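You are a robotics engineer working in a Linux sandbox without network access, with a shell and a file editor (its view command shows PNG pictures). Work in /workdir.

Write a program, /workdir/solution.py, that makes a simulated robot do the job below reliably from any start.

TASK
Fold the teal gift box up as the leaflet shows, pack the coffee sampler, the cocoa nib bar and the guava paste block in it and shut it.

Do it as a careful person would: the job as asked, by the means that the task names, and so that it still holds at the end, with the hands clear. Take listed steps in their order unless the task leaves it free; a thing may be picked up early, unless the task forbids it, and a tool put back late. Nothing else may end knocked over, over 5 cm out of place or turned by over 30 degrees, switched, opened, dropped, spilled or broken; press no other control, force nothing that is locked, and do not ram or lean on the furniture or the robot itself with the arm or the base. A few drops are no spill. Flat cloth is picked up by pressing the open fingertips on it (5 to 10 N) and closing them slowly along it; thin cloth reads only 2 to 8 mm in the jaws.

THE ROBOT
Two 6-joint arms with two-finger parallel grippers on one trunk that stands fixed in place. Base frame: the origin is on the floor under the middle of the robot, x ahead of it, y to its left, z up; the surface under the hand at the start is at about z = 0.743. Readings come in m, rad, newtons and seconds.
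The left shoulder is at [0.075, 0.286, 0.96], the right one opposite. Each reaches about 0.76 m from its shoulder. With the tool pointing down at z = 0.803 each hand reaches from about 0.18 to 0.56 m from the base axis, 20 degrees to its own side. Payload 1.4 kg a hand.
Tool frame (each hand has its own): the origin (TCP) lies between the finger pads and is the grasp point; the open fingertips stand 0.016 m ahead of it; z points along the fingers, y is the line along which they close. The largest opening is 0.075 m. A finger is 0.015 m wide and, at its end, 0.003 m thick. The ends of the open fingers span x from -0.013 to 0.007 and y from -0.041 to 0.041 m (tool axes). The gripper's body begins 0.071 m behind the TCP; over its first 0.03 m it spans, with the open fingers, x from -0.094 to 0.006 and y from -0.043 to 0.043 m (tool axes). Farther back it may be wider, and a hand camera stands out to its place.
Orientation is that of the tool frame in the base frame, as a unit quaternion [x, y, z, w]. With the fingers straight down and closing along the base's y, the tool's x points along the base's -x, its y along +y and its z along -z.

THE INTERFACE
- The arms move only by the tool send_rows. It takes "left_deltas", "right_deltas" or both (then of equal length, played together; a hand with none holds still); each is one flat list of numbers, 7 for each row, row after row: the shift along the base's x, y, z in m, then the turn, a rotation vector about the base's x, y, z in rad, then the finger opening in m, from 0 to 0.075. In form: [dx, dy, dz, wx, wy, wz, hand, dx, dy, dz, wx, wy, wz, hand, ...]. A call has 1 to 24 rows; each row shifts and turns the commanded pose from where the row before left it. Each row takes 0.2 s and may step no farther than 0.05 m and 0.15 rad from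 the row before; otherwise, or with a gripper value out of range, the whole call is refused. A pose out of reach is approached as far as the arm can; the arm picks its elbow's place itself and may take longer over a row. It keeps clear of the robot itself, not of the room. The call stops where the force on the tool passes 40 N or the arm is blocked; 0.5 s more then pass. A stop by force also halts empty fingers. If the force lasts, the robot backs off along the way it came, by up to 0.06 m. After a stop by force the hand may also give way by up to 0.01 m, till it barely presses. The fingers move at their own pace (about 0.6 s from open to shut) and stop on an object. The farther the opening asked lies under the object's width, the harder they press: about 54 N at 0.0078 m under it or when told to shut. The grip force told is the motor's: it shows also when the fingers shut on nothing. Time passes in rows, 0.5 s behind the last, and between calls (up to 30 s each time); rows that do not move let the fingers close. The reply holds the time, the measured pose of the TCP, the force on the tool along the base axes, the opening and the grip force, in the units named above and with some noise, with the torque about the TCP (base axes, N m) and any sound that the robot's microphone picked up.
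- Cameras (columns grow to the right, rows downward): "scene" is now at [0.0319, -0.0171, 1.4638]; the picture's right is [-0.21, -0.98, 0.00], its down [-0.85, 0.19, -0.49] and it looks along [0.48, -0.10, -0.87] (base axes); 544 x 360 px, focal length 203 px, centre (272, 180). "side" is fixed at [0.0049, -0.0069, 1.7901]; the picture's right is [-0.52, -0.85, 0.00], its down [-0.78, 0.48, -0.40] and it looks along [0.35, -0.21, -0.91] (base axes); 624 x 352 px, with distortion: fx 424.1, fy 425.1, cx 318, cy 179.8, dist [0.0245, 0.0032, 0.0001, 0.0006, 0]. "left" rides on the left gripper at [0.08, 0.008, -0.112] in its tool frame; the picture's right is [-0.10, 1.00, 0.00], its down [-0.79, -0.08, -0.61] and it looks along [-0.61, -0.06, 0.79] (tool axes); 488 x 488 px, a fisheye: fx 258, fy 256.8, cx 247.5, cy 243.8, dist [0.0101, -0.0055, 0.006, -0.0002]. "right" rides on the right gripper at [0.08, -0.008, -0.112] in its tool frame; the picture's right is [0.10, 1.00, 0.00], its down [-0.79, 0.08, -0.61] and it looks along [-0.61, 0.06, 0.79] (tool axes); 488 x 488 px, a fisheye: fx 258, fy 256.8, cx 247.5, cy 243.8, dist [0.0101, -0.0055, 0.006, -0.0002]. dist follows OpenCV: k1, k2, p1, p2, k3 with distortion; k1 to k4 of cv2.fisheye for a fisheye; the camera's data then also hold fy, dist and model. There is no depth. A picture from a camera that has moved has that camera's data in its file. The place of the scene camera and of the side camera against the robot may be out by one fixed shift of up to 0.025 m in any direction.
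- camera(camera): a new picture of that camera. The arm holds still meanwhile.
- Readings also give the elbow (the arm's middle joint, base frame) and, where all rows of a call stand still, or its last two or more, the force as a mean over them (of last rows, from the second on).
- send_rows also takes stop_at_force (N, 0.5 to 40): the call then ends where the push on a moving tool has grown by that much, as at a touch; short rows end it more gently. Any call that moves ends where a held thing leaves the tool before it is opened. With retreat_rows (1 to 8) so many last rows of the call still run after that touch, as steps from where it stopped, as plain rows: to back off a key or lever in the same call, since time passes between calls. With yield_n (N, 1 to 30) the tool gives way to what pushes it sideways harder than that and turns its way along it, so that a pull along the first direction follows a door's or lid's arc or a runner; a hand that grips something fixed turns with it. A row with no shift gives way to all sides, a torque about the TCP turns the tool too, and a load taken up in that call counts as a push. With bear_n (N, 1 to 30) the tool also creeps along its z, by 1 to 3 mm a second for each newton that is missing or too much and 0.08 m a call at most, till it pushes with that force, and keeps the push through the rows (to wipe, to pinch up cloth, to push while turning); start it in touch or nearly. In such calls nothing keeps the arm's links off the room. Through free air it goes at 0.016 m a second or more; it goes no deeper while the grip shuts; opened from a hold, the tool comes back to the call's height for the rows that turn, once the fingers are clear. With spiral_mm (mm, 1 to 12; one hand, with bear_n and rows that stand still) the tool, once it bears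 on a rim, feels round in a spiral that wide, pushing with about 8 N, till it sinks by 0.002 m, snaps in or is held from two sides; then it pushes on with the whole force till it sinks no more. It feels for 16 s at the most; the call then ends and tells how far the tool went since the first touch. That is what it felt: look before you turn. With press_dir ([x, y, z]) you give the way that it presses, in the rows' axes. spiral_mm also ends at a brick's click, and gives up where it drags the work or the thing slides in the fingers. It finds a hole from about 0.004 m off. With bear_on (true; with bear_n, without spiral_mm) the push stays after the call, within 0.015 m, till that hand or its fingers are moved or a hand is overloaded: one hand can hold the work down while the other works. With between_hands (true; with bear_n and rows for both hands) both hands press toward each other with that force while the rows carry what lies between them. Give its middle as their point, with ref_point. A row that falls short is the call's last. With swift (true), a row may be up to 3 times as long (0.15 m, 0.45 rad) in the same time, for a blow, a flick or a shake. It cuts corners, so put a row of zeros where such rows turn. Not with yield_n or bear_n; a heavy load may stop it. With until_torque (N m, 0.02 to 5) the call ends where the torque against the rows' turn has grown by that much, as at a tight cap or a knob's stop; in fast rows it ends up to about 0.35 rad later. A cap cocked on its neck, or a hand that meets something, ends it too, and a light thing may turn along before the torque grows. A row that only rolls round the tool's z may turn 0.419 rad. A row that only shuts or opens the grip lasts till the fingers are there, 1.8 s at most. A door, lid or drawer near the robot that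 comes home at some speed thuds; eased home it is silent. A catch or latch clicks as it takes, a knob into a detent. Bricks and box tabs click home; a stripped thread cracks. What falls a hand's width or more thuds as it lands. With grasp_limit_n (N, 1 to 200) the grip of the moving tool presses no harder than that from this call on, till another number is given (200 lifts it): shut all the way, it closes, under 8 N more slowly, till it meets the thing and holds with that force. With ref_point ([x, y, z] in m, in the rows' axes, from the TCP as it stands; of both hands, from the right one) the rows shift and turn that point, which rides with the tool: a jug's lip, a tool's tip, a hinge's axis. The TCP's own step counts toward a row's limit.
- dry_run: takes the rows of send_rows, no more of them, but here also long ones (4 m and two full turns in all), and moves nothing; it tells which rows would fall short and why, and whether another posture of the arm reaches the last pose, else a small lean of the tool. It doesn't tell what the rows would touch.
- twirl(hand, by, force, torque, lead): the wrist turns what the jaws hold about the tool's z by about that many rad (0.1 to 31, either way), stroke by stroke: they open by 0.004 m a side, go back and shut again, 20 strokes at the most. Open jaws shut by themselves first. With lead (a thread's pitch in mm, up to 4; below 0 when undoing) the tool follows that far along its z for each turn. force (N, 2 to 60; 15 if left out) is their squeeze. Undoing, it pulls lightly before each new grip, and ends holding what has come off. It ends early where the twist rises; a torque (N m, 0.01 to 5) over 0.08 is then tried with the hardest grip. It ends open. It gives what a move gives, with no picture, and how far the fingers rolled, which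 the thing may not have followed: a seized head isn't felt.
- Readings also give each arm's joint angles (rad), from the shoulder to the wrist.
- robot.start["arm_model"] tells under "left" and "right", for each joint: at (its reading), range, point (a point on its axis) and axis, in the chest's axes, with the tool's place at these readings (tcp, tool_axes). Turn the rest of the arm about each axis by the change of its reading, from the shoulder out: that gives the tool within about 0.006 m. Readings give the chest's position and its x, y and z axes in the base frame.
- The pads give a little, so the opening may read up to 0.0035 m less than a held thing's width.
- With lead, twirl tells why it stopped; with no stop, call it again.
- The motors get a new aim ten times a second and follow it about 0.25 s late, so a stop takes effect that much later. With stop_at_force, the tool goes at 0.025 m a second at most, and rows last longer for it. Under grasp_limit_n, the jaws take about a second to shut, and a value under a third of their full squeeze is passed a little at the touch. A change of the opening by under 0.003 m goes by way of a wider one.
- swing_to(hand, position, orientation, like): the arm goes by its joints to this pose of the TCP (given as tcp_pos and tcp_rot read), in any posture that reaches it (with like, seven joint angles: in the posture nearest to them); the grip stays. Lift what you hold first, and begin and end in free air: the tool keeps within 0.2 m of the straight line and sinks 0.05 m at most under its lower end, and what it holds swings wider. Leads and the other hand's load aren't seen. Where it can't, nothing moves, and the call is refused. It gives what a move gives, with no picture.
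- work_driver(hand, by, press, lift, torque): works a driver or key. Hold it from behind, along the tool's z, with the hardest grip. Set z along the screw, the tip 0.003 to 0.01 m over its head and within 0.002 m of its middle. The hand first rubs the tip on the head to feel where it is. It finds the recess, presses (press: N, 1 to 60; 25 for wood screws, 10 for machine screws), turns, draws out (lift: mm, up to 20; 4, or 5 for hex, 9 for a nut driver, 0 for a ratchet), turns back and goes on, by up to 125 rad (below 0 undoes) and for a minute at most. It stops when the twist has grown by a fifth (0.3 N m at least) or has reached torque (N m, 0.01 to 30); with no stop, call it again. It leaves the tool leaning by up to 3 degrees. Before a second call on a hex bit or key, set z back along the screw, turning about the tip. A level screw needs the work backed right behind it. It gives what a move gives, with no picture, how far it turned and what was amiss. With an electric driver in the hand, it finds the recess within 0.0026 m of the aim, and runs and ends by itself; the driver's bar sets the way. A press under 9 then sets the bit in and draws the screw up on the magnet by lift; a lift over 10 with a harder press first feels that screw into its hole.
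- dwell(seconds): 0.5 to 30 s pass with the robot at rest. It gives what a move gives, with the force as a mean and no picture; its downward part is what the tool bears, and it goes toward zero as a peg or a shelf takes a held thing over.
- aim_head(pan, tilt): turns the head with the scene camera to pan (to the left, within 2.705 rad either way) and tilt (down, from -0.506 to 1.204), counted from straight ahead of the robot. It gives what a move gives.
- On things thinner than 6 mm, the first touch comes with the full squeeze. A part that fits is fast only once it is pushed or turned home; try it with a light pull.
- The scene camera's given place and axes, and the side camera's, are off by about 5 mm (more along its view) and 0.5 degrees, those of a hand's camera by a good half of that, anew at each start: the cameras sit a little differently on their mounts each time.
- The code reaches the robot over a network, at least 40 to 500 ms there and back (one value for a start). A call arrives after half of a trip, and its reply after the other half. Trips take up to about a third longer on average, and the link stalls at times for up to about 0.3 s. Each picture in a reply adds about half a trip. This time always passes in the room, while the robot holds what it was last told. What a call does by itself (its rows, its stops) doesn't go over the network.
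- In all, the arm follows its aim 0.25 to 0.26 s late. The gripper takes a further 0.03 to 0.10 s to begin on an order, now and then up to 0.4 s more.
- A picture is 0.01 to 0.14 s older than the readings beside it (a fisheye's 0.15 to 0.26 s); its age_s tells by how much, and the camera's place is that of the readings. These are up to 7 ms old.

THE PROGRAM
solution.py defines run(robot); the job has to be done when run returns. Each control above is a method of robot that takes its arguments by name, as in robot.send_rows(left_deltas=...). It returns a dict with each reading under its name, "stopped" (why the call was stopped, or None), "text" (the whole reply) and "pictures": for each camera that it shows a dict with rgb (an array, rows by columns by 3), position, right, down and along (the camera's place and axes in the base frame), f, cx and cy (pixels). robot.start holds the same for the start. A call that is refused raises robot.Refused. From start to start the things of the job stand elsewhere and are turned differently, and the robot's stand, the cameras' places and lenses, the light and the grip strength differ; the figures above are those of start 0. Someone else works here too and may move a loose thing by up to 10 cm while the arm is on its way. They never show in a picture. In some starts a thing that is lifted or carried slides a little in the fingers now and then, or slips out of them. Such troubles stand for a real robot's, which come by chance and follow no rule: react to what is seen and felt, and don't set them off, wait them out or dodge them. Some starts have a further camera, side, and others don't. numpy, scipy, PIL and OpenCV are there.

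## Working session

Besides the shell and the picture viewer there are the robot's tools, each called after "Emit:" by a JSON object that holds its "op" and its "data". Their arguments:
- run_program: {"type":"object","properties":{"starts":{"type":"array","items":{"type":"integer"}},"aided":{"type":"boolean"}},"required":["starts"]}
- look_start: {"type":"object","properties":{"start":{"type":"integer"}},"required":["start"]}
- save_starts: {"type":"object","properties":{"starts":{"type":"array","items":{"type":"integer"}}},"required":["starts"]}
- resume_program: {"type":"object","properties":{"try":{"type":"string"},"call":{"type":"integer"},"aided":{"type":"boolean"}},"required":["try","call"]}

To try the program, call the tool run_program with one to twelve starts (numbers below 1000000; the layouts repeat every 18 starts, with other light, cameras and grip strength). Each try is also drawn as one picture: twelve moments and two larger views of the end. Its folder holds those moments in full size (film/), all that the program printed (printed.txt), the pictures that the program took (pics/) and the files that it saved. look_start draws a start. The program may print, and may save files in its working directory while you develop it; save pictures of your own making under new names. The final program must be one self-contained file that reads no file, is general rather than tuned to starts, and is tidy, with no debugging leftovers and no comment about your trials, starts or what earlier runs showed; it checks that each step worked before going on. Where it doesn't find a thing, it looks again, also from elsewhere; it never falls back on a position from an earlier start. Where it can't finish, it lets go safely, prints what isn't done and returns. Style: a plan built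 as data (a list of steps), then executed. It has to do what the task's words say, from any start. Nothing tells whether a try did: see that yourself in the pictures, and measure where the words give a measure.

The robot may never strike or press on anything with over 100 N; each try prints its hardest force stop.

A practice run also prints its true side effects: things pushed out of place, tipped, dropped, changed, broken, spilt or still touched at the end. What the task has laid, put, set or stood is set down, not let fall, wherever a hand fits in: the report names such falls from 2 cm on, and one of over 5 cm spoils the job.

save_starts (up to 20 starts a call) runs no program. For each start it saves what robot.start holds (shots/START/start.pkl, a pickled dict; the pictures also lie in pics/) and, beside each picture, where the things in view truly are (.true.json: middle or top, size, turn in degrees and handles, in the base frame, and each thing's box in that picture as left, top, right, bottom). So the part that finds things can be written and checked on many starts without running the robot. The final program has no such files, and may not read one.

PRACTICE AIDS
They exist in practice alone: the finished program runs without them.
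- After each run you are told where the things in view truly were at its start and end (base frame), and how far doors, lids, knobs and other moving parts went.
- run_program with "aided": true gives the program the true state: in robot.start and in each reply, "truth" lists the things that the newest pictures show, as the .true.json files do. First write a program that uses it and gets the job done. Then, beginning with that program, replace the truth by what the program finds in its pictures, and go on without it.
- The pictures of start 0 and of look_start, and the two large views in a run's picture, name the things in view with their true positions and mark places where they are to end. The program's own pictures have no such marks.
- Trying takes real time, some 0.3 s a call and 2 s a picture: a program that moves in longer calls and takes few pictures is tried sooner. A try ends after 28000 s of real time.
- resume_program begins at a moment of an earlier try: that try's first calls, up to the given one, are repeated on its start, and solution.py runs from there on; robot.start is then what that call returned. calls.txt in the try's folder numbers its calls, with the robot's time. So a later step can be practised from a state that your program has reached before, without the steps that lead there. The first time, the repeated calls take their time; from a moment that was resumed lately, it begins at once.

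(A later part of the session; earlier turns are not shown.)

```bash
cd /workdir/src; cat d3_lid.py d1_goods.py
```

```text
# ---------------------------------------------------------------- the lid

def flip(job, hands, roll):
    """Turns hands about their fingers, well clear of the lid."""
    job.hover(hands, 240, 0, 200, lean=50, nod=10, roll=roll)


def fold_tuck(job, top=130):
    """The left hand holds the lid and braces it while a fingertip of the right bends the tuck over."""
    def lid(out, grip, press=0):
        way = job.behind('left', 'lid', (58, 206), {}, off=0, lean=68, roll=-90, nod=job.sight.folds['back'] - 90, grip=grip)
        return drawn_back(way, out)._replace(push=np.array([0, 0, -press]))

    def at(a, force=0, off=5):
        how = ramp(a, [0, 30, 60, 90], lean=[60, 48, 36, 30], nod=[-6, 2, 8, 15], roll=[94, 96, 96, 90])
        return job.behind('right', 'tuck', (20, 290), {'tuck': a}, force, off, **how)

    def bend(*steps):
        ways = [at(a, force) for a, force in steps]
        braces = [hold._replace(push=hold.push - w.push, point=hold.R.T @ (w.p + w.R @ w.point - hold.p)) for w in ways]
        job.arms.move({'right': ways, 'left': braces}, step=10)

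    hold = lid(0, 0, 3)
    flip(job, ['left'], -65)
    job.go('left', lid(120, 75), lid(90, 75))
    job.arms.settle('left')
    job.go('left', lid(0, 75), step=15)
    job.arms.settle('left')
    job.go('left', *[lid(0, 0)] * 5, hold, grasp_limit_n=200)
    rep(job, 'lid', 'left')  #D
    if not 0.8 < job.arms.opening('left') < 8:
        raise Trouble('the hand missed the lid')
    job.go('right', job.way('right', 190, 40, 230, lean=55, roll=90), job.way('right', 125, 95, 230, lean=60, nod=-3, roll=92),
           at(-15, 0, 14))
    for a in np.linspace(0, top, 9)[1:]:
        bend(*[(b, 0.05 * (b + 18)) for b in (a - top / 16, a)])
        job.arms.correct(*HANDS, most=20)
    job.arms.settle(*HANDS, within=2, most=20)
    rep(job, 'top', 'right')  #D
    job.sight.expect({'tuck': 76})
    job.arms.wait(10)
    for h in HANDS:
        job.arms.trim[h] *= 0.3
    bend((top - 20, top * 0.025), (top * 0.7, top * 0.008), (top * 0.55, 0), (top * 0.42, 0))
    job.go('left', hold)
    job.go('right', job.way('right', 200, 30, 240, lean=50, roll=90), step=20)
    job.go('left', *[lid(0, 40)] * 3, lid(110, 40))
    flip(job, ['left'], -65)
    flip(job, ['left'], 60)


def start_wings(job, top=86):
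    """Grips both wings and turns them as far as the wrists go."""
    def at(hand, a, grip, r=28):
        return job.behind(hand, f'{hand} wing', (87.2 + r, 170 + (r - 28) * 0.35), {f'{hand} wing': a}, off=0,
                          lean=np.interp(a, [0, 85], [61, 71]), roll=90, yaw=-a, grip=grip)

    flip(job, HANDS, 90)
    job.both(at, (0, 60, 100), (0, 60, 70))
    job.arms.settle(*HANDS, within=3)
    job.both(at, (0, 60), step=15)
    job.both(at, *[(0, 0)] * 5, grasp_limit_n=200)
    job.both(at, *[(a, 0) for a in np.linspace(0, top, 6)], step=15)
    rep(job, 'top', 'right')  #D
    rest = 0.56 * top
    job.sight.expect({f'{h} wing': rest for h in HANDS})
    job.arms.wait(5)
    job.both(at, (top * 0.8, 0), (rest, 0), *[(rest, 30)] * 3, (rest, 30, 80), step=15)
    flip(job, HANDS, 90)


def fold_wing(job, hand, top=156):
    """Pushes a wing in and squeezes it against the lid, so that it springs back to a right angle.

    The other hand holds the box by its front wall.
    """
    name, other = f'{hand} wing', OTHER[hand]
    inward = frame(job.sight.place)[1][:, 0] * -SIDE[hand]
    hold = partial(on_front_wall, job, other)

    def at(a, force=0, gap=None, r=35, out=-2, off=4):
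        across = r * sin(a) - off * cos(a) + 1.5
        way = job.behind(hand, name, (87.2 + r, 192), {name: a}, 0, off, lean=64, roll=-90, finger=1, gap=gap or across)
        return way._replace(push=inward * force, p=way.p - inward * out)

    now = job.sight.folds[name]
    job.hover([hand])
    take_front_wall(job, other)
    job.go(other, hold(press=14), step=8)
    flip(job, [hand], -65)
    job.go(hand, at(now, 0, 60, 44, 70), at(now, 0, 60, 44, 22))
    job.arms.settle(hand, within=2)
    for a, gap, r in ((66, 60, 43), (82, 60, 40), (98, 56, 37), (112, 50, 35)):
        job.go(hand, at(a, max(0.07 * (a - now * 0.7), 0), gap, r), step=10)
        job.arms.correct(hand)
        rep(job, f'wing{a}', hand, 1)  #D
    job.go(hand, *[at(116, 5)] * 2, at(128, 6))
    job.arms.correct(hand)
    job.go(hand, at(135, 6), at(145, 6), *[at(top, 5, off=1.5)] * 3, step=10, grasp_limit_n=200)
    job.arms.settle(hand, within=3)
    rep(job, 'top', hand, 1)  #D
    job.sight.expect({name: 92})
    job.arms.wait(10)
    job.arms.trim[hand] *= 0.3
    job.go(hand, at(135), at(115, 0, 48), at(95, 0, 58), at(85, 0, 58), at(85, 0, 58, 35, 80), step=15)
    job.go(other, hold(), *[hold(40)] * 3, hold(40, 100), step=15)
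    flip(job, [hand], -65)
    flip(job, [hand], 60)


def lid_tilt(job):
    """How far the lid leans forward from upright."""
    return job.sight.folds['lid'] + job.sight.folds['back'] - 90


def on_lid(job, panel, spot, tilt, tuck=0):
    """The Y and Z of a spot on the outer face of the lid or the tuck."""
    R, t = folded({**job.sight.folds, 'lid': tilt + 90 - job.sight.folds['back'], 'tuck': tuck})[panel]
    return (R @ [0, spot, -1.5] + t)[1:]


def lower_lid(job, hand, top=132):
    """Pinches the tuck towards the lid and lowers the lid till the tuck is inside. The box slides along at first."""
    def nip(tilt, tuck, press=0, wider=0, up=0, r=34):
        nod = np.clip(tilt - 90 + tuck / 2, -20, 42)
        Y, Z = on_lid(job, 'tuck', 246.1 + r, tilt, tuck) + rot_z(nod)[:2, :2] @ [-wider / 2, up + 4]
        span = (r * sin(tuck) - 1.5 * cos(tuck) + 1.5) / cos(tilt - nod)
        return job.way(hand, 0, Y, Z, lean=42, roll=90, nod=nod, finger=-1, gap=span + wider, push=(0, 0, -press))

    now, first = job.sight.folds['tuck'], np.clip(lid_tilt(job), -3, 58)
    firm = np.interp(first, [10, 40], [1, 0.1])
    job.go(hand, job.way(hand, 170, 25, 225, lean=42, roll=90, grip=60), nip(first, now, 0, 20, 24))
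    job.arms.settle(hand)
    job.go(hand, nip(first, now, 0, 20, 2), nip(first, 95, 3 * firm, 8), nip(first, 108, 5 * firm, 2), nip(first, 122, 6 * firm), step=8)
    job.arms.correct(hand)
    job.go(hand, nip(first, 128, 6 * firm), *[nip(first, top, 6 * firm)] * 3, step=8)
    rep(job, 'nipped', hand, -1)  #D
    for tilt in [tilt for tilt in (15, 30, 45, 58, 68, 73) if tilt > first]:
        job.arms.correct(hand, most=20)
        job.go(hand, nip(tilt, top, 4), step=8)
        rep(job, f'lid{tilt:.0f} {job.arms.miss(hand, job.arms.way[hand]).round()}', hand, -1)  #D
    job.arms.settle(hand, within=4, most=25)
    rep(job, f'low {job.arms.trim[hand].round()}', hand, -1)  #D
    job.sight.expect({'lid': 156 - job.sight.folds['back'], 'tuck': 140})
    job.sight.place[0] -= 25 * firm


def shut(job):
    """The right hand brings the tuck in; the left takes the lid over and presses it home."""
    def at(tilt, press=0, up=0, lean=42):
        Y, Z = on_lid(job, 'lid', 218, tilt)
        return job.way('left', 44 + max(up - 20, 0), Y, Z + 4 + up, lean=lean, roll=90, push=(0, 0, -press))

    nipping = lid_tilt(job) < 64
    if nipping:
        job.hover(['left'], 165, -10, 170, lean=25, roll=80)
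        lower_lid(job, 'right')
        job.glance('left')
    now = np.clip(lid_tilt(job), 55, 85)
    job.sight.expect({'lid': 90, 'tuck': 91, 'back': 90})
    job.go('left', at(now, 0, 60), at(now, 0, 20))
    job.arms.settle('left', within=3)
    job.go('left', at(now), at(max(now, 70), 4), *[at(max(now, 74), 7)] * 2, step=8)
    rep(job, 'landed', 'left')  #D
    if nipping:
        loose = drawn_back(job.arms.way['right'], 0)._replace(grip=62)
        job.arms.trim['right'] *= 0.5
        job.arms.move({'right': [loose] * 3, 'left': [at(77, 8)]})
        rep(job, 'loose', 'left')  #D
        job.go('right', drawn_back(loose, 75), job.way('right', 190, -60, 170, lean=35, roll=90, nod=15, gap=62), step=15)
        rep(job, 'gone', 'left')  #D
    job.go('left', at(84, 10, 0, 30), at(90, 12, 0, 20), at(90, 16, 0, 20), step=8)
    rep(job, 'pressed', 'left')  #D
    job.arms.wait(10)
    job.go('left', at(90, 0, 4, 20), at(90, 0, 70, 20), step=15)


def is_shut(job):
    return lid_tilt(job) > 84 and job.sight.folds['tuck'] > 75


# ---------------------------------------------------------------- handling the goods

# How a good is held: the hand, the turn of the grip against the good, and the hand's nod and lean.
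Hold = namedtuple('Hold', 'hand twist nod lean')

# Each good's place across the box: where it is lowered, where it is set down, and its tilt on the way.
SLOTS = {'coffee sampler': (-42, -45, 9), 'cocoa nib bar': (16, 3, 0), 'guava paste block': (52, 50, -9)}


def at_good(job, name, hold, place, up=0, grip=75, tilt=0):
    """The waypoint at which a hand has a good that lies at this place, or so much above it."""
    width, _, height = GOODS[name].size
    lean = hold.lean + SIDE[hold.hand] * tilt
    Z = max(height - 13, 4) + abs(sin(lean)) * width / 2 + up
    return job.way(hold.hand, 0, -5 - max(up - 60, 0) * sin(hold.nod), Z, nod=hold.nod, lean=lean, grip=grip,
                   place=(*place[:2], place[2] + hold.twist))


def best_hold(job, name, nods, goal=None):
    """The most comfortable hold with which a good can be picked up, and set down lengthwise at a goal."""
    place, rated = job.goods[name], []
    hand = 'left' if place[1] > 0 else 'right'
    for flip, skew, nod, lean in product((0, 180), (0, -12, 12, -24, 24), nods, (0,) if goal is None else (0, -8, 8, -15, 15)):
        hold, ways, margin = Hold(hand, flip + skew, nod, lean), [], 0.25
        for spot in [place] if goal is None else [place, (*goal, -90 - hold.twist)]:
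            if margin > 0.03:
                ways += [at_good(job, name, hold, spot, up) for up in (100, 55, 0)]
                margin = min(margin, job.arms.margin(hand, *ways[-3:]))
        if margin > 0.03:
            rated.append((abs(skew) / 100 + abs(lean) / 100 + abs(nod - 25) / 600 - margin, hold, ways))
    return next((hold for _, hold, ways in sorted(rated, key=lambda r: r[0])[:25] if job.arms.reaches(hand, *ways)), None)


def holds(job, name, hand):
    return abs(job.arms.opening(hand) + 1.5 - GOODS[name].size[0]) < 6


def pick(job, name, choose):
    """Picks a good up, looking again till it lies where the hand expects it."""
    for _ in range(4):
        if name not in job.goods:
            job.survey([name])
        hold = name in job.goods and choose()
        if not hold:
            raise Trouble(f'the {name} is out of sight or reach')
        place = job.goods[name]
        job.hover([OTHER[hold.hand]], 300, -20, 170)
        job.arms.swing({hold.hand: at_good(job, name, hold, place, 100)})
        if not job.spot(job.sight.take(hold.hand), name, place, 140):
            del job.goods[name]
        elif np.abs(offset(place, job.goods[name])).max() < 20:
            break
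    else:
        raise Trouble(f'the {name} was lost from sight')
    hand, at = hold.hand, partial(at_good, job, name, hold, job.goods[name])
    job.go(hand, at(40))
    job.arms.settle(hand, within=3)
    job.go(hand, at(3), step=12)
    job.go(hand, at())
    job.arms.settle(hand)
    job.go(hand, *[at(grip=0)] * 6, grasp_limit_n=30)
    rep(job, 'grip', hand)  #D
    if not holds(job, name, hand):
        raise Trouble(f'the hand missed the {name}')
    job.arms.trim[hand][:] = 0
    job.go(hand, at(35, 0), carrying=True)
    if not holds(job, name, hand):
        raise Trouble(f'the {name} did not come along')
    return hold


@contextmanager
def minding(job, name, hold):
    """Lays a held good back where it came from, if it cannot be taken where it should go."""
    origin = job.goods[name]
    try:
        yield
    except (Trouble, job.robot.Refused):
        job.goods.pop(name, None)
        if holds(job, name, hold.hand) and job.arms.way[hold.hand].grip == 0:
            job.arms.restart(hold.hand, 0)
            way = job.arms.way[hold.hand]
            job.go(hold.hand, way._replace(p=np.r_[way.p[:2], max(way.p[2], TABLE + 100)]), carrying=True)
            job.go(hold.hand, at_good(job, name, hold, origin, 90, 0), carrying=True)
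            put_down(job, name, hold, origin)
        raise


def in_the_way(job, spot):
    """Whether a good at this spot could be touched while the box is slid about and folded."""
    place = job.sight.place
    for _ in range(8):
        goal = next_stroke(job, place)
        for share in (0, 0.5, 1):
            origin, B = frame(place + offset(place, goal) * share)
            if np.linalg.norm(origin[:2] + CARD.points @ B[:2, :2].T - spot[:2], axis=1).min() < 70:
                return True
        place = goal
    return abs(spot[1]) < (340 if spot[0] < 600 else 230)


def free_spots(job, name):
    """Spots of bare table beside the work, the best first. The last ones are too near to pack from."""
    x0, y0, _ = job.goods[name]
    u, v = np.meshgrid(np.arange(-60.0, 61, 6), np.arange(-48.0, 49, 6))
    wide = np.meshgrid(np.arange(200.0, 680, 6), np.arange(-580.0, 580, 6))
    bare = np.float32(np.max([table_map(view, *wide)[0] for view in job.table_views], 0))
    spots = []
    for x, y in product(range(320, 600, 30), np.sign(y0) * np.array([375, 410, 445, 480, 515])):
        others = [place for other, place in job.goods.items() if other != name]
        if not in_the_way(job, (x, y)) and all(np.hypot(x - p[0], y - p[1]) > 108 for p in others):
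            share = cv2.remap(bare, np.float32(x + u - 200) / 6, np.float32(y + v + 580) / 6, cv2.INTER_LINEAR)
            own = np.hypot(x + u - x0, y + v - y0) < 65
            if np.maximum(share, own).mean() > 0.96:
                spots.append((np.hypot(x - x0, y - y0) + 0.6 * abs(x - 400), (x, y)))
    spots = [spot for _, spot in sorted(spots)]
    return [spot for spot in spots if spot[0] >= 380][:12] + [spot for spot in spots if spot[0] < 380]


PACKING_NODS = (24, 29, 34, 40)


def lies_ready(job, name):
    return name in job.goods and not in_the_way(job, job.goods[name]) and bool(best_hold(job, name, PACKING_NODS))


def put_down(job, name, hold, place):
    hand, at = hold.hand, partial(at_good, job, name, hold, place)
    job.arms.swing({hand: at(45, 0)}, carrying=True)
    job.go(hand, at(12, 0), at(0, 0), step=12, carrying=True)
    job.arms.settle(hand, within=2.5)
    job.go(hand, *[at(0)] * 4, at(40), at(100))
    job.goods.pop(name, None)
    job.spot(job.sight.take(hand), name, place, 140)


def set_aside(job, name):
    """Lays a good lengthwise beside the work."""
    chosen = {}

    def choose():
        for spot in free_spots(job, name):
            chosen['spot'], hold = spot, best_hold(job, name, range(-30, 51, 10), spot)
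            if hold:
                return hold

    hold = pick(job, name, choose)
    log('aside', hold, chosen)  #D
    with minding(job, name, hold):
        put_down(job, name, hold, np.array([*chosen['spot'], -90 - hold.twist]))


def look_in(job, name, hand):
    """Looks into the box from above, and notes whether a good lies on its floor."""
    job.goods.pop(name, None)
    for X, Y, Z in ((10, -45, 150), (-25, -50, 175)):
        job.go(hand, job.way(hand, X, Y - 15, Z, nod=15, gap=75), job.way(hand, X, Y, Z, gap=75))
        if job.spot(job.sight.take(hand), name, job.sight.place, 70, in_box=True):
            shift = offset(job.sight.place, job.goods[name])
            middle = rot_z(-job.sight.place[2])[:2, :2] @ shift[:2]
            if (np.abs(middle) + np.abs(rot_z(shift[2])[:2, :2]) @ GOODS[name].size[:2] / 2 < [92, 64]).all():
                job.packed.add(name)
            break
    job.hover([hand])


def pack(job, name):
    """Lays a good in its slot in the box."""
    if name not in job.goods:
        look_in(job, name, 'left')
        if name in job.packed:
            return
        job.survey([name])
    if name in job.goods and not best_hold(job, name, PACKING_NODS):
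        set_aside(job, name)
    hold = pick(job, name, lambda: best_hold(job, name, PACKING_NODS))
    hand, (entry, slot, tilt) = hold.hand, SLOTS[name]
    origin, B = frame(job.sight.place)

    def at(X, up, grip=0):
        place = np.r_[origin[:2] + B[:2, :2] @ [X, 9], job.sight.place[2] - hold.twist]
        return at_good(job, name, hold, place, up + 3, grip, tilt)

    with minding(job, name, hold):
        job.arms.swing({hand: at(SIDE[hand] * 250, 45)}, carrying=True)
        job.go(hand, at(SIDE[hand] * 190, 90), carrying=True)
        job.go(hand, at(entry, 90), at(entry, 66), carrying=True)
        job.arms.settle(hand)
        rep(job, 'over', hand); snap(job, hand, 'over')  #D
        job.go(hand, at(entry, 27), step=15, carrying=True)
        job.arms.settle(hand)
        job.go(hand, at(entry, 4), at(slot, 2), at(slot, 0), step=8, carrying=True)
    rep(job, 'down', hand)  #D
    gap = GOODS[name].size[0] + 6
    job.go(hand, *[at(slot, 0, gap)] * 3, at(slot + 27 * sin(tilt), 27, gap), step=10)
    job.go(hand, at(slot + 60 * sin(tilt), 107, gap))
    look_in(job, name, hand)
```

```bash
cd /workdir/src; cat b_see.py bb_things.py
```

```text
# ---------------------------------------------------------------- cameras

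class View:
    """A picture with the place and axes of its camera; pose gives these for a state of the estimate."""

    def __init__(self, data, pose, state):
        self.lens = {key: data.get(key) for key in ('f', 'fy', 'cx', 'cy', 'dist', 'model')}
        self.pose = pose
        self.at, self.axes = pose(state)
        self.rgb = cv2.GaussianBlur(np.asarray(data['rgb'], np.float32), (0, 0), 0.7)
        red, green, blue = self.rgb.transpose(2, 0, 1)
        self.teal = (np.minimum(green, blue) - red) / (red + green + blue + 30)
        self.votes = np.clip(self.teal / 0.03 - 1.5, 0, 1) - np.clip(-self.teal / 0.03 - 1, 0, 1)

    def project(self, points, change=np.zeros(6)):
        q = (points - self.at - change[:3]) @ turn(change[3:]) @ self.axes
        lens = self.lens
        if lens['model'] == 'fisheye':
            r = np.hypot(q[..., 0], q[..., 1]) + 1e-9
            angle = np.arctan2(r, q[..., 2])
            bounded = np.minimum(angle, 1.6) ** 2
            xy = q[..., :2] * (angle * np.polyval([*lens['dist'][::-1], 1], bounded) / r)[..., None]
        else:
            xy = q[..., :2] / np.maximum(q[..., 2:], 1)
        return xy * [lens['f'], lens['fy'] or lens['f']] + [lens['cx'], lens['cy']]

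    def sample(self, image, pixels):
        """An image of this view's size at an array of rows of pixels; 0 beyond its border."""
        return cv2.remap(image, np.float32(pixels), None, cv2.INTER_LINEAR)


# ---------------------------------------------------------------- the blank

# The box's frame: the origin is on the table under the middle of the base, X runs to the right,
# Y towards the lid and Z up.

def oblong(x0, x1, y0, y1):
    return [(x0, y0), (x1, y0), (x1, y1), (x0, y1)]


def make_panels():
    """Each panel's parent, a point and the axis of its crease, and its outline in the flat blank."""
    tuck = [(81, 247), (81, 286), (78.5, 295), (72, 301.5), (63, 304)]
    ear = [(96, 64), (147, 64), (150, 67), (150, 107.5), (126, 122), (96, 124)]
    wing = [(88, 128.5), (99, 131.5), (110, 137.5), (120, 147), (128, 157), (141, 179), (141, 219), (88, 238)]
    panels = {'base': (None, None, None, oblong(-97, 97, -60.5, 60.5)),
              'front': ('base', (0, -61.5), (-1, 0, 0), oblong(-94, 94, -125.3, -62.5)),
              'back': ('base', (0, 61.5), (1, 0, 0), oblong(-94, 94, 62.5, 125.6)),
              'lid': ('back', (0, 126.6), (1, 0, 0), oblong(-86.3, 86.3, 127.6, 245.1)),
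              'tuck': ('lid', (0, 246.1), (1, 0, 0), tuck + [(-x, y) for x, y in tuck[::-1]])}
    for hand, s in SIDE.items():
        for name, parent, crease, outline in (
                ('front ear', 'front', 95, [(x, -y) for x, y in ear[::-1]]), ('back ear', 'back', 95, ear),
                ('wing', 'lid', 87.2, wing), ('outer', 'base', 98.1, oblong(99, 162.2, -62.5, 62.5)),
                ('top', f'{hand} outer', 163.2, oblong(164, 169.2, -58.7, 58.7)),
                ('inner', f'{hand} top', 170, [(171, -58.7), (230, -56), (230, 56), (171, 58.7)])):
            panels[f'{hand} {name}'] = (parent, (s * crease, 0), (0, -s, 0), [(s * x, y) for x, y in outline[::s]])
    return panels


PANELS = make_panels()
FOLDS = list(PANELS)[1:]
FOLD_RANGE = np.array([{'front': (-2, 110), 'back': (-2, 110), 'lid': (-20, 91), 'outer': (-2, 95)}.get(
    name.split()[-1], (-20, 120)) for name in FOLDS]).T


def folded(folds):
    """For each panel, the turn and the shift that take its flat points (Z = 0 in the card's middle) to the box's frame."""
    frames = {'base': (np.eye(3), np.array([0, 0, 1.5]))}
    for name in FOLDS:
        parent, crease, axis, _ = PANELS[name]
        (R, t), bend = frames[parent], turn(np.radians(folds[name]) * np.array(axis))
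        frames[name] = (R @ bend, t + R @ (np.eye(3) - bend) @ [*crease, 0])
    return frames


def frame(place):
    """Origin and axes of a frame on the table, given as x, y and turn."""
    return np.array([place[0], place[1], TABLE]), rot_z(place[2])


def sides_of(polygon):
    """An anticlockwise polygon's corners, the ways to the next ones and the outward normals."""
    corners = np.array(polygon, float)
    ways = np.roll(corners, -1, 0) - corners
    return corners, ways, ways[:, ::-1] * [1, -1] / np.linalg.norm(ways, axis=1)[:, None]


class Card:
    """The box as a body of flat panels. A shape is its place followed by the angles of its creases."""

    def __init__(self, step=6):
        rows, self.bounds = [], np.zeros((len(PANELS), 3, 10))
        for k, (name, (_, _, _, outline)) in enumerate(PANELS.items()):
            hinges = [(FOLDS.index(n), PANELS[n][1], PANELS[n][2]) for n in FOLDS if name in (n, PANELS[n][0])]
            corners, ways, normals = sides_of(outline)
            self.bounds[k, :, :len(corners)] = np.c_[normals, -(normals * corners).sum(1) - 1].T
            for corner, way, normal in zip(corners, ways, normals):
                count = max(round(np.linalg.norm(way) / step), 1)
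                for point in corner + way * (np.arange(count)[:, None] + 0.5) / count:
                    near = [i for i, at, axis in hinges if abs((point - at) @ [-axis[1], axis[0]]) < 1.5]
                    rows.append([k, *point, *normal, (near + [-1])[0]])
        rows = np.array(rows)
        self.panel, self.crease = rows[:, 0].astype(int), rows[:, 5].astype(int)
        self.points, self.normals = rows[:, 1:3], rows[:, 3:5]
        self.firsts = np.flatnonzero(np.diff(self.panel)) + 1

    def posed(self, shape):
        """The panels' axes and origins and the points along their edges, in the base frame."""
        (origin, B), frames = frame(shape[:3]), folded(dict(zip(FOLDS, shape[3:]))).values()
        R, t = B @ np.array([R for R, _ in frames]), origin + np.array([t for _, t in frames]) @ B.T
        return R, t, t[self.panel] + np.einsum('nij,nj->ni', R[self.panel, :, :2], self.points)

    def seen(self, view, shape, posed):
        """The edge points as a view has them: their places, pixels and outward normals, and which of them show."""
        R, t, points = posed
        own = R[self.panel]
        outward, ray = np.einsum('nij,nj->ni', own[:, :, :2], self.normals), view.at - points
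        far = (self.crease < 0) & ((outward * ray).sum(1) > 0)
        points = points + own[:, :, 2] * (np.sign((own[:, :, 2] * ray).sum(1)) * np.where(far, -1.5, 1.5))[:, None]
        pixels, along, out = view.project(np.array([points, points + np.cross(own[:, :, 2], outward), points + outward]))
        normals = (along - pixels)[:, ::-1] * [1, -1] / (np.linalg.norm(along - pixels, axis=1)[:, None] + 1e-9)
        normals *= np.sign(((out - pixels) * normals).sum(1))[:, None]
        local, eye = (points - t[:, None]) @ R, (view.at - t[:, None]) @ R
        share = local[..., 2:] / (local[..., 2:] - eye[..., 2:] + 1e-9)
        through = local + share * (eye - local)
        through[..., 2] = 1
        hidden = ((through @ self.bounds).max(2) <= 0) & (share[..., 0] > 0) & (share[..., 0] < 1)
        hidden[self.panel, np.arange(len(points))] = False
        return points, pixels, normals, ~hidden.any(0) & ((self.crease < 0) | (shape[3 + self.crease] > 25))

    def agreement(self, views, shape):
        """How well a shape covers the teal of the views and lies along their edges."""
        posed, total = self.posed(shape), 0
        for view in views:
            _, pixels, normals, shows = self.seen(view, shape, posed)
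            cover = np.zeros(view.teal.shape, np.uint8)
            for outline in np.split(np.int32(np.clip(pixels, -2000, 2000) * 8), self.firsts):
                cv2.fillPoly(cover, [outline], 1, shift=3)
            across = pixels[shows, None] + normals[shows, None] * np.array([[-2.0], [2.0]])
            if len(across):
                colours, teal = view.sample(view.rgb, across), view.sample(view.teal, across)[:, 0]
                contrast = np.abs(colours[:, 0] - colours[:, 1]).sum(1) / (colours.sum((1, 2)) + 60)
                total += ((np.minimum(contrast / 0.08, 1) - 0.35) * (teal > 0.06)).sum()
            total += cv2.mean(view.votes, cover)[0] * cv2.countNonZero(cover) / 40
        return total


CARD = Card()


def search_blank(view):
    """The flat blank's rough place, from matching its shape to the table as seen from above."""
    cell, size = 6, 55
    x, y = np.meshgrid(np.arange(-200, 1000, cell), np.arange(-700, 700, cell))
    votes = view.sample(view.votes, view.project(np.stack([x, y, np.full_like(x, TABLE)], -1)))
    best = (-np.inf, None)
    for yaw in range(-180, 180, 3):
        shape = np.zeros((2 * size + 1,) * 2, np.float32)
        for _, _, _, outline in PANELS.values():
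            cv2.fillPoly(shape, [np.int32(np.round(outline @ rot_z(yaw)[:2, :2].T / cell + size))], 1)
        shape = 2 * shape - cv2.dilate(shape, np.ones((9, 9)))
        match = cv2.matchTemplate(votes, shape, cv2.TM_CCORR) / np.abs(shape).sum()
        i, j = np.unravel_index(match.argmax(), match.shape)
        if match[i, j] > best[0]:
            best = (match[i, j], np.array([x[i + size, j + size], y[i + size, j + size], yaw], float))
    return best


def find_edges(view, pixels, normals, reach, outline_only):
    """How far along each normal the clearest edge of something teal lies, and where there is one."""
    offsets = np.arange(-reach - 3, reach + 3.01, 0.5)
    across = pixels[:, None] + offsets[:, None] * normals[:, None]
    colours, teal = view.sample(view.rgb, across), view.sample(view.teal, across)
    inner, outer = colours[:, 4:-8], colours[:, 8:-4]
    contrast = np.abs(inner - outer).sum(2) / (colours.sum(2).mean(1)[:, None] * 2 + 60)
    wood = teal[:, 12:] < -0.04
    valid = (teal[:, :-12] > 0.07) & (colours[:, 12:].sum(2) > 0) & (wood | (not outline_only))
    k = (contrast * valid * np.exp(-(offsets[6:-6] / reach) ** 2)).argmax(1).clip(1, contrast.shape[1] - 2)
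    rows = np.arange(len(k))
    before, peak, after = (contrast[rows, k + d] for d in (-1, 0, 1))
    found = valid[rows, k] & (peak > 0.025) & (peak >= np.maximum(before, after) * 0.97)
    shift = np.clip(0.25 * (after - before) / np.maximum(2 * peak - before - after, 1e-6), -0.5, 0.5)
    return offsets[6 + k] + shift, found * np.where(wood[rows, k], 1, 0.3)


class Sight:
    """Keeps the box's shape and the errors of the arms and cameras, as one Kalman filter."""

    PART = {'box': slice(0, 19), 'scene': slice(19, 25), 'left': slice(25, 47), 'right': slice(47, 69)}
    JITTER = [1.0] * 3 + [0.004] * 3

    def __init__(self, arms):
        self.arms = arms
        self.state = np.r_[np.zeros(25), ARM_USUAL, ARM_USUAL]
        self.spread = np.diag(np.r_[np.ones(19), [13] * 3, [0.008] * 3, ARM_SPREAD, ARM_SPREAD]) ** 2
        self.shape, self.place = self.state[:19], self.state[:3]
        arms.errors = {h: self.state[self.PART[h]] for h in HANDS}

    @property
    def folds(self):
        return dict(zip(FOLDS, self.shape[3:]))

    def expect(self, folds):
        self.shape[3:] = [folds.get(name, angle) for name, angle in self.folds.items()]

    def take(self, camera):
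        data, part = self.arms.robot.camera(camera=camera)['pictures'][camera], self.PART[camera]
        at, axes = np.array(data['position']) * 1e3, np.array([data['right'], data['down'], data['along']], float).T
        if camera == 'scene':
            def pose(state):
                return at + state[part][:3], turn(state[part][3:]) @ axes
        else:
            p, R = self.arms.reading(camera)
            q = inverse(camera, p, R)[0]
            torques = weight_torques(camera, q)

            def pose(state):
                e = state[part]
                p_true, R_true = true_pose(camera, q, e, torques)
                return p_true + R_true @ (R.T @ (at - p) + e[EYE_SHIFT]), R_true @ turn(e[EYE_TILT]) @ R.T @ axes
        return View(data, pose, self.state)

    def doubt(self, mm, deg, folds):
        """Forgets how well the box's shape was known."""
        self.spread[:19] = self.spread[:, :19] = 0
        self.spread[:19, :19] = np.diag([mm, mm, deg, *[folds.get(name, 0.2) for name in FOLDS]]) ** 2

    def search(self, views, starts):
        """Climbs from each of some shapes to the one that agrees best with the views."""
        spread = np.sqrt(np.diag(self.spread)[:19])
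        grain = np.array([1, 1, 0.5] + [1 if name in ('back', 'lid') else 2 for name in FOLDS])
        results = []
        for start in starts:
            def merit(shape):
                return CARD.agreement(views, shape) - 4 * np.log1p(((shape - start) / spread) ** 2).sum()

            shape, best = start, merit(start)
            for size, count in ((20, 0), (8, 2), (4, 1), (3, 8), (2, 1), (1, 1)):
                for i in np.flatnonzero((spread >= size * grain / 2)[:19 if count else 3]):
                    span = count if i > 2 and spread[i] > 10 else 1
                    for _ in range(6):
                        trials = [shape + np.eye(19)[i] * size * grain[i] * k for k in range(-span, span + 1) if k]
                        trials = [np.r_[t[:3], np.clip(t[3:], *FOLD_RANGE)] for t in trials]
                        score, trial = max(((merit(t), t) for t in trials), key=lambda r: r[0])
                        if score <= best:
                            break
                        best, shape, span = score, trial, 1
            results.append((best, shape))
        return max(results, key=lambda r: r[0])[1]

    def fit(self, views, shape, reaches, learn=False):
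        """Lays the edges of a shape on those in the views. False if too few of them fit."""
        n = len(self.state)
        usual = np.r_[self.state, np.zeros(6 * len(views))]
        prior = np.diag(np.r_[np.ones(n), np.tile(self.JITTER, len(views))] ** -2.0)
        prior[:n, :n] = np.linalg.inv(self.spread)
        state = np.r_[shape, usual[19:]]
        steering = []
        for v, view in enumerate(views):
            at, axes = view.pose(self.state)
            nudged = [view.pose(self.state + d) for d in np.eye(n) * 1e-4]
            H = np.array([np.r_[p - at, turn_of(R @ axes.T)] for p, R in nudged]).T / 1e-4
            steering.append(np.c_[H, np.eye(6, 6 * len(views), 6 * v)])
        for reach in reaches:
            posed = CARD.posed(state[:19])
            moves = np.stack([CARD.posed(state[:19] + d)[2] - posed[2] for d in np.eye(19) * 0.01], 2) / 0.01
            rows = []
            for v, view in enumerate(views):
                (at, axes), jitter = view.pose(state[:n]), state[n + 6 * v:][:6]
                view.at, view.axes = at + jitter[:3], turn(jitter[3:]) @ axes
                points, pixels, normals, shows = CARD.seen(view, state[:19], posed)
                miss, weight = find_edges(view, pixels, normals, reach, reach > 6)
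                slope = np.stack([((view.project(points, d) - pixels) * normals).sum(1) for d in np.eye(6) * 1e-4], 1) / 1e-4
                J = slope @ steering[v]
                J[:, :19] = -np.einsum('ni,nij->nj', slope[:, :3], moves)
                rows.append(np.c_[J, miss, weight * np.where(CARD.crease < 0, 1, 0.4)][shows & (weight > 0)])
            rows = np.vstack(rows)
            J, miss, trust, step = rows[:, :-2], rows[:, -2], rows[:, -1], np.zeros(len(state))
            for _ in range(6):
                weight = 0.5 * trust / (1 + ((miss - J @ step) / max(reach / 4, 0.8)) ** 2) ** 2
                information = J.T @ (J * weight[:, None]) + prior
                step = np.linalg.solve(information, J.T @ (weight * miss) - prior @ (state - usual))
            state = state + step
        good = trust @ (np.abs(miss - J @ step) < 1)
        self.note = (round(good), round(good / (trust.sum() + 1e-9), 2), round(CARD.agreement(views, state[:19])))  #D
        if good < 25 or good < 0.55 * trust.sum():
            return False
        keep = n if learn else 19
        self.state[:keep] = state[:keep]
        if learn:
            self.spread = np.linalg.inv(information)[:n, :n]
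        return True


# ---------------------------------------------------------------- the goods and the table

def oval(x, y, across, along, first=0, last=360):
    angles = np.linspace(first, last, 16)
    return np.c_[x + across * cos(angles), y + along * sin(angles)]


def bowl(y):
    return [(oval(0, y, 14, 13, 180), (160, 95, 70)), (oval(0, y, 12, 9, 0, 180), (80, 60, 58))]


# A good's width, length and height, its colour, and the patches of the print on its top.
Good = namedtuple('Good', 'size colour print')
GOODS = {
    'coffee sampler': Good((46, 85, 20), (178, 62, 60), [
        (oblong(-23, 23, -31, 29), (238, 230, 220)), (oblong(-18, 18, 12, 24), (175, 165, 160)),
        (oblong(-13, 13, 32, 39), (220, 160, 155)), (oblong(-7, 7, -38, -33), (210, 135, 130)), *bowl(-15)]),
    'cocoa nib bar': Good((40, 88, 16), (215, 190, 75), [
        ([(-20, -44), (20, -44), (20, 10), (-20, -1)], (215, 212, 200)), (oblong(-16, 16, 26, 37), (120, 102, 58)),
        (oblong(-16, 16, -40, -36), (165, 163, 155)), *bowl(-16)]),
    'guava paste block': Good((42, 70, 17), (215, 138, 160), [
        ([(-21, -35), (21, -35), (21, 9), (-21, 0)], (218, 210, 192)), (oblong(-17, 17, 19, 31), (135, 85, 98)),
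        (oblong(-16, 16, -32, -27), (172, 165, 150)), (oval(-4, -15, 8.5, 8.5), (232, 155, 55)),
        (oval(6, -12, 7, 7), (232, 155, 55))])}
SHADED_WOOD, SHADED_CARD = (135, 92, 68), (55, 95, 98)


def shades(rgb):
    """Brightness and two colour differences, which the light only shifts."""
    red, green, blue = np.log(rgb + 12).transpose(2, 0, 1)
    return cv2.GaussianBlur(np.dstack([(red + green + blue) / 3, 1.6 * (red - green), 1.2 * (green - blue)]), (0, 0), 1)


def sketch(good, cell, ground, gain):
    """A good's top as it looks from above, with a border of the ground's colour; in strong light it burns out."""
    half = np.round((np.array(good.size[:2]) + 6) / cell) * cell / 2
    image = np.full((*np.int32(half[::-1] * 8), 3), ground, np.float32)
    width, length = good.size[0] / 2, good.size[1] / 2
    for outline, colour in [(oblong(-width, width, -length, length), good.colour), *good.print]:
        cv2.fillPoly(image, [np.int32((outline + half) * 4)], colour)
    image = np.minimum(image * gain + 1.4 * np.maximum(image * gain - 255, 0).mean(2, keepdims=True), 255)
    return shades(cv2.resize(image, tuple(np.int32(np.round(2 * half / cell))), interpolation=cv2.INTER_AREA))


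def match_good(view, good, middle, reach, turns, cell, ground):
    """The best match of a good's top at one height: its score, middle and turn."""
    templates = [sketch(good, cell, ground, gain) for gain in (1, 1.35, 1.8)]
    n = int(reach / cell)
    u, v = np.meshgrid(*[(np.arange(-n, n + size) - (size - 1) / 2) * cell for size in templates[0].shape[1::-1]])
    best = (-1, middle, 0)
    for angle in turns:
        A = rot_z(angle)[:, :2]
        patch = shades(view.sample(view.rgb, view.project(middle + np.dstack([u, v]) @ A.T)))
        match = np.max([cv2.matchTemplate(patch, template, cv2.TM_CCOEFF_NORMED) for template in templates], 0)
        i, j = np.unravel_index(match.argmax(), match.shape)
        if match[i, j] > best[0]:
            best = (match[i, j], middle + A @ [j - n, i - n] * cell, angle)
    return best


def find_good(view, name, around, reach, in_box=False):
    """How well a good is seen near a spot, and its place; the score is 0 where another good fits better."""
    middle = np.r_[around[:2], TABLE + 3 * in_box + GOODS[name].size[2]]
    ground = SHADED_CARD if in_box else SHADED_WOOD
    _, middle, angle = match_good(view, GOODS[name], middle, reach, range(0, 360, 12), 4, ground)
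    score, middle, angle = match_good(view, GOODS[name], middle, 6, angle + np.arange(-9, 10, 1.5), 2, ground)
    rival = max(match_good(view, GOODS[other], middle, 10, [angle], 2, ground)[0] for other in GOODS if other != name)
    return score * (score > rival), np.r_[middle[:2], angle]


def table_map(view, x, y):
    """Where the table shows bare wood and where paper, on a grid of places."""
    rgb = view.sample(view.rgb, view.project(np.stack([x, y, np.full_like(x, TABLE)], -1))) + 5
    warmth, light = np.log(rgb[..., 0] / rgb[..., 2]), rgb.sum(2)
    warm = warmth > 0.3
    usual, level = np.median(warmth[warm]), np.median(light[warm])
    wood = (np.abs(warmth - usual) < 0.25) & (light > 0.4 * level) & (light < 1.7 * level)
    return wood, (warmth < usual - 0.3) & (rgb[..., 0] > 0.75 * rgb[..., 1]) & (light > 0.9 * level)


def find_leaflet(view):
    """How far ahead the leaflet stands."""
    x, y = np.meshgrid(np.arange(300.0, 1000, 4), np.arange(-300.0, 300, 4))
    paper = cv2.morphologyEx(np.uint8(table_map(view, x, y)[1]), cv2.MORPH_CLOSE, np.ones((5, 5)))
    paper = cv2.morphologyEx(paper, cv2.MORPH_OPEN, np.ones((27, 3)), borderValue=0)
    return x[(paper > 0) & (np.abs(y) < 110)].min(initial=x.max())
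```

```bash
cd /workdir/dev; cat mk.sh ed.py sm.sh dry.py inhand.py; ls /workdir/src; cat /workdir/src/dbg.py 2>/dev/null || cat dbg.py
```

```text
#!/bin/bash
# mk.sh LAST [RUNDIR-prefix STATE]...   (extra code in $X)
cd /workdir/dev; cat $(LC_ALL=C ls ../src/*.py) dbg.py $X > ../solution.py; echo "LAST = $1" >> ../solution.py; shift
[ -n "$2" ] && python3 - "$@" <<'P'
import base64,zlib,glob,pickle,sys,os
a=sys.argv[1:]; S={}
for r,s in zip(a[::2],a[1::2]):
    f=glob.glob(f'/workdir/runs/{r}*/state_{s}.pkl')[0]; b=open(f,'rb').read(); d=pickle.loads(b); print(os.path.basename(os.path.dirname(f)),'call',d['n'])
    S[d['reply']['time']]=base64.b64encode(zlib.compress(b))
open('../solution.py','a').write('\nSTATE=%r\n'%S)
P
python3 -m py_compile ../solution.py
class F:
    def __init__(s,n): import glob; s.p=glob.glob(f'/workdir/src/{n}_*.py')[0]; s.s=open(s.p).read()
    def R(s,a,b): assert s.s.count(a)==1,(a,s.s.count(a)); s.s=s.s.replace(a,b); s.w(); return s
    def S(s,a,b,new): i=s.s.index(a); k=s.s.index(b,i) if b else len(s.s); s.s=s.s[:i]+new+s.s[k:]; s.w(); return s
    def w(s): open(s.p,'w').write(s.s)
#!/bin/bash
# summary
for d in /workdir/runs/$1*; do echo "#### $(basename $d) $(grep '^== ' $d/log.txt | awk '{print $2}' | tr '\n' ' ')"; grep -E '^(TROUBLE|EXC|FINISHED|end t|let_go)' $d/log.txt | cut -c1-${W:-170}; done
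"""dry.py STATE 'code': runs a step against a perfect robot to check reach and syntax."""
import sys,pickle,glob,os,numpy as np
SRC=''.join(open(f).read() for f in sorted(glob.glob('/workdir/src/*.py')))+open('/workdir/dev/dbg.py').read()
exec(SRC)
import builtins
def log(*a): builtins.print(*a)
st=pickle.load(open(sys.argv[1],'rb'))
class Rb:
    Refused=RuntimeError
    def __init__(s): s.start=dict(st['reply']); s.r=dict(s.start); s.r['text']=''; s.r['stopped']=None; s.r['truth']=[]
    def send_rows(s,**k):
        s.r=dict(s.r)
        for h in HANDS:
            if h+'_deltas' in k:
                D=np.reshape(k[h+'_deltas'],(-1,7)); p=np.array(s.r[h+'_tcp_pos']); q=Rotation.from_quat(s.r[h+'_tcp_rot'])
                assert len(D)<=24
                for d in D:
                    assert np.linalg.norm(d[:3])<=.05 and np.linalg.norm(d[3:6])<=.15,d
                    p=p+d[:3]; q=Rotation.from_rotvec(d[3:6])*q
                s.r[h+'_tcp_pos']=list(p); s.r[h+'_tcp_rot']=list(q.as_quat()); s.r[h+'_grip_width']=max(d[6],MINW); n=len(D)
        s.r['time']+=.2*n+.7
        return s.r
    def dwell(s,seconds): s.r['time']+=seconds; return s.r
    def dry_run(s,**k): return {'text':'every row is in reach'}
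    def swing_to(s,**k): return s.r
    def aim_head(s,**k): return s.r
MINW=0.003
spy=Spy(Rb()); j=job=Job(spy); spy.job=j
j.__dict__.update(st['job']); j.sight.state[:]=st['state']; j.sight.spread=st['spread']
for h in HANDS: j.arms.restart(h,75); j.arms.sent[h]=j.arms.reading(h)
Job.glance=lambda *a,**k:True
def snap(*a): pass
def rep(j,tag='',hand=None,finger=0):
    if hand: log(' ',tag,hand,j.tip(hand,finger).round(),'margin',round(j.arms.margin(hand,j.arms.way[hand]),2),'stand',round(room_to_stand(j.arms.way[hand])))
t0=spy.rb.r['time']
exec(sys.argv[2]); log('took',spy.rb.r['time']-t0,'s',spy.n,'calls')
import sys,pickle,glob,numpy as np
exec(''.join(open(f).read() for f in sorted(glob.glob('/workdir/src/*.py')))+open('/workdir/dev/dbg.py').read())
import builtins; log=builtins.print
class Rb:
    def __init__(s,d): s.start=d
    def camera(s,camera): return s.start
for f in sorted(glob.glob('../runs/07[14]_start*/shot*over*')):
    d=pickle.load(open(f,'rb')); h=f.split('_')[-1][:-4]; j=Job(Rb(d)); j.sight.state[:]=d['state']
    g=[t for t in d['truth'] if t['name'] in GOODS and t['centre'][2]>.79][0]; name=g['name']; good=GOODS[name]
    p,R=j.arms.pose(h); tip=p+R@fingertip(0,0); B=frame(j.sight.place)[1]
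    middle=tip+B@[0,5,min(13,good.size[2]-4)]
    view=j.sight.take(h); import time; t=time.time()
    score,found,ang=match_good(view,good,middle,60,[j.sight.place[2]+a+b for a in (0,180) for b in (-8,0,8)],3,SHADED_CARD)
    log(f[8:27],name[:5],round(score,2),(B.T@(found-middle))[:2].round(),'true',round(g['centre'][0]*1e3-d[h+'_tcp_pos'][0]*1e3-12),round(time.time()-t,2))
a_core.py
b_see.py
bb_things.py
c_job.py
d1_goods.py
d2_walls.py
d3_lid.py
e_plan.py


import pickle, base64, zlib, traceback, sys
np.set_printoptions(precision=1, suppress=True, linewidth=220, legacy='1.25')
_LOG = []
def log(*a):
    if not _LOG: _LOG.append(open('log.txt', 'w'))
    _LOG[0].write(' '.join(str(x) for x in a) + '\n'); _LOG[0].flush()
def print(*a): log('PRINT', *a)
def key(n): return n.replace('teal gift box ', '').replace(' wall top', ' top').replace(' wall', '').replace('lid wing', 'wing').replace(' flap', '')
def short(n): return ''.join(w[0] for w in n.split()).upper() if ' ' in n else n
class Spy:
    def __init__(s, robot, n0=0):
        s.rb = robot; s.start = robot.start; s.Refused = robot.Refused; s.last = dict(robot.start); s.n = n0; s.k = 0; s.tag = ''; s.job = None; s.T = {}; s.stage = ''; s.prev = {}
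    def __getattr__(s, name):
        def call(**k):
            s.n += 1
            r = getattr(s.rb, name)(**k); s.last = {**s.last, **r}
            for t in r.get('truth') or []: s.T[key(t['name'])] = dict(t, n=s.n)
            if name == 'camera':
                s.k += 1; c = k['camera']; d = dict(s.last); d['pictures'] = {c: r['pictures'][c]}
                if s.job: d['state'] = s.job.sight.state.copy(); d['spread'] = np.float32(s.job.sight.spread)
                pickle.dump(d, open(f'shot{s.k:03d}_{s.tag or s.stage}_{c}.pkl', 'wb'))
            else:
                note = [l[:110] for l in r['text'].split('\n') if l and not l.startswith(('time', 'left_', 'right_', 'chest', 'head', 'left joints', 'right joints', 'stops so far'))]
                if note: log(f"  !{s.n} t={s.last['time']:.0f}", *note)
            return r
        return call
def truth(j, age=0): return {n: t for n, t in j.robot.T.items() if t['n'] >= j.robot.n - age}
def true_place(j):
    b = j.robot.T.get('teal gift box'); return b and np.array([b['centre'][0] * 1e3, b['centre'][1] * 1e3, b['yaw']])
def true_good(j, n):
    b = j.robot.T.get(n); return b and f"true{np.array([*np.array(b['centre']) * 1e3 - [0, 0, 743], b['yaw']]).astype(int)}" + (f"tilt{b['tilt']}" if b['tilt'] else '')
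def changed(j):
    out = []
    for n, t in sorted(truth(j).items()):
        if 'now' in t and abs(t['now'] - j.robot.prev.get(n, 0)) > 2.5: out.append(f"{short(n)}={t['now']:.0f}"); j.robot.prev[n] = t['now']
    return ' '.join(out)
def rep(j, tag='', hand=None, finger=0):
    b = j.robot.T.get('teal gift box')
    pos = f"{hand[0]}{j.tip(hand, finger).round().astype(int)} g{j.arms.opening(hand):.0f} F{(frame(j.sight.place)[1].T @ j.robot.last[hand + '_force']).round().astype(int)}" if hand else ''
    log(f"  {j.robot.n} {tag}", pos, b and f"box{true_place(j).astype(int)}" + (f" tilt{b['tilt']} z{b['centre'][2]}" if b['tilt'] else ''), changed(j))
def tab(j, tag, hand):
    T = truth(j); t, i = (T.get(f'{hand} {n}', {}).get('now') for n in ('top', 'inner'))
    log(' ', j.robot.n, tag, j.tip(hand).round(), f"g{j.arms.opening(hand):.1f} gf{j.robot.last[hand + '_grip_force']} F{np.round(j.robot.last[hand + '_force'])} t={t} i={i} heard={j.arms.heard}")
def gauge(j):
    if true_place(j) is not None: j.gauge = offset(true_place(j), j.sight.place); log('gauge', j.gauge, 'errors', [np.degrees(j.arms.errors[h][:6]) for h in HANDS])
def compare(j):
    T = truth(j, 6); f = j.sight.folds; tp = true_place(j); seen = getattr(j, 'said', {}); j.said = dict(f)
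    log(' look', j.sight.note, j.sight.place.round(), tp is not None and f"err{offset(tp, j.sight.place) - getattr(j, 'gauge', 0)}",
        ' '.join(f"{short(n)}={a:.0f}" + (f"({T[n]['now']:.0f})" if n in T else '') for n, a in f.items() if abs(a - seen.get(n, 0)) > 3 or n in T and abs(T[n]['now'] - a) > 5))
def snap(j, cam, tag): j.robot.tag = tag; j.robot.camera(camera=cam); j.robot.tag = ''
def note_margin(arms, h, ways):
    m = arms.margin(h, *ways)
    if m < 0:
        w = min(ways, key=lambda w: arms.margin(h, w)); f = sys._getframe()
        names = []
        while f and len(names) < 6: names.append(f'{f.f_code.co_name}:{f.f_lineno}'); f = f.f_back
        log('  margin', h, round(m, 2), w.p.round(), np.array2string(joints_for(h, w.p, w.R, arms.errors[h])[0], precision=2), names[2:5])
def in_trouble(j, e):
    log('TROUBLE', repr(e)[:100], [f'{f.name}:{f.lineno}' for f in traceback.extract_tb(e.__traceback__)][1:-1])
    for h in HANDS: rep(j, 'exc', h); snap(j, h, 'exc')
    snap(j, 'scene', 'exc')
def save(j, name, index):
    a = j.arms; d = {k: v for k, v in j.__dict__.items() if k not in ('robot', 'arms', 'sight', 'table_views')}
    st = dict(n=j.robot.n, index=index, job=d, state=j.sight.state, spread=j.sight.spread, sent=a.sent, joints=a.joints, slack=a.slack, way={h: tuple(w) for h, w in a.way.items()}, reply={k: v for k, v in j.robot.last.items() if k != 'pictures'})
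    pickle.dump(st, open(f'state_{name}.pkl', 'wb'))
def announce(j, step):
    i = PLAN.index(step); j.count = getattr(j, 'count', {}); j.count[i] = j.count.get(i, 0) + 1; name = f'{i}{"abcdefghijkl"[j.count[i] - 1]}'; j.robot.stage = name
    log(f"== {name} {step.aim} call {j.robot.n} t={j.robot.last['time']:.0f}"); save(j, name, i)
STATE = None; LAST = 99
def run(robot):
    spy = Spy(robot); st = STATE and pickle.loads(zlib.decompress(base64.b64decode(STATE[min(STATE, key=lambda t: abs(t - robot.start['time']))])))
    if st: spy.start = {**st['reply'], **robot.start}; spy.last = dict(spy.start); spy.n = st['n']
    j = Job(spy); spy.job = j; first = 0
    if st:
        j.__dict__.update(st['job']); j.count = {}; j.sight.state[:] = st['state']; j.sight.spread = st['spread']; a = j.arms; first = st['index']
        a.sent, a.joints, a.slack, a.way = st['sent'], st['joints'], st['slack'], {h: Way(*w) for h, w in st['way'].items()}
    try:
        for step in PLAN[first:LAST + 1]: perform(j, step)
        log('FINISHED')
        if LAST + 1 < len(PLAN): announce(j, PLAN[LAST + 1])
    except Exception as e:
        log('EXC', repr(e)[:150], [f'{f.name}:{f.lineno}' for f in traceback.extract_tb(e.__traceback__)][1:])
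    log('end t=', j.robot.last['time'])
def walls(j, hand):
    T = truth(j); log('     ', ' '.join(f"{short(n)}={T[n]['now']:.0f}" for n in ('front', 'back', 'lid', *[f'{hand} {p}' for p in ('front ear', 'back ear', 'outer', 'top', 'inner', 'wing')]) if n in T))
```

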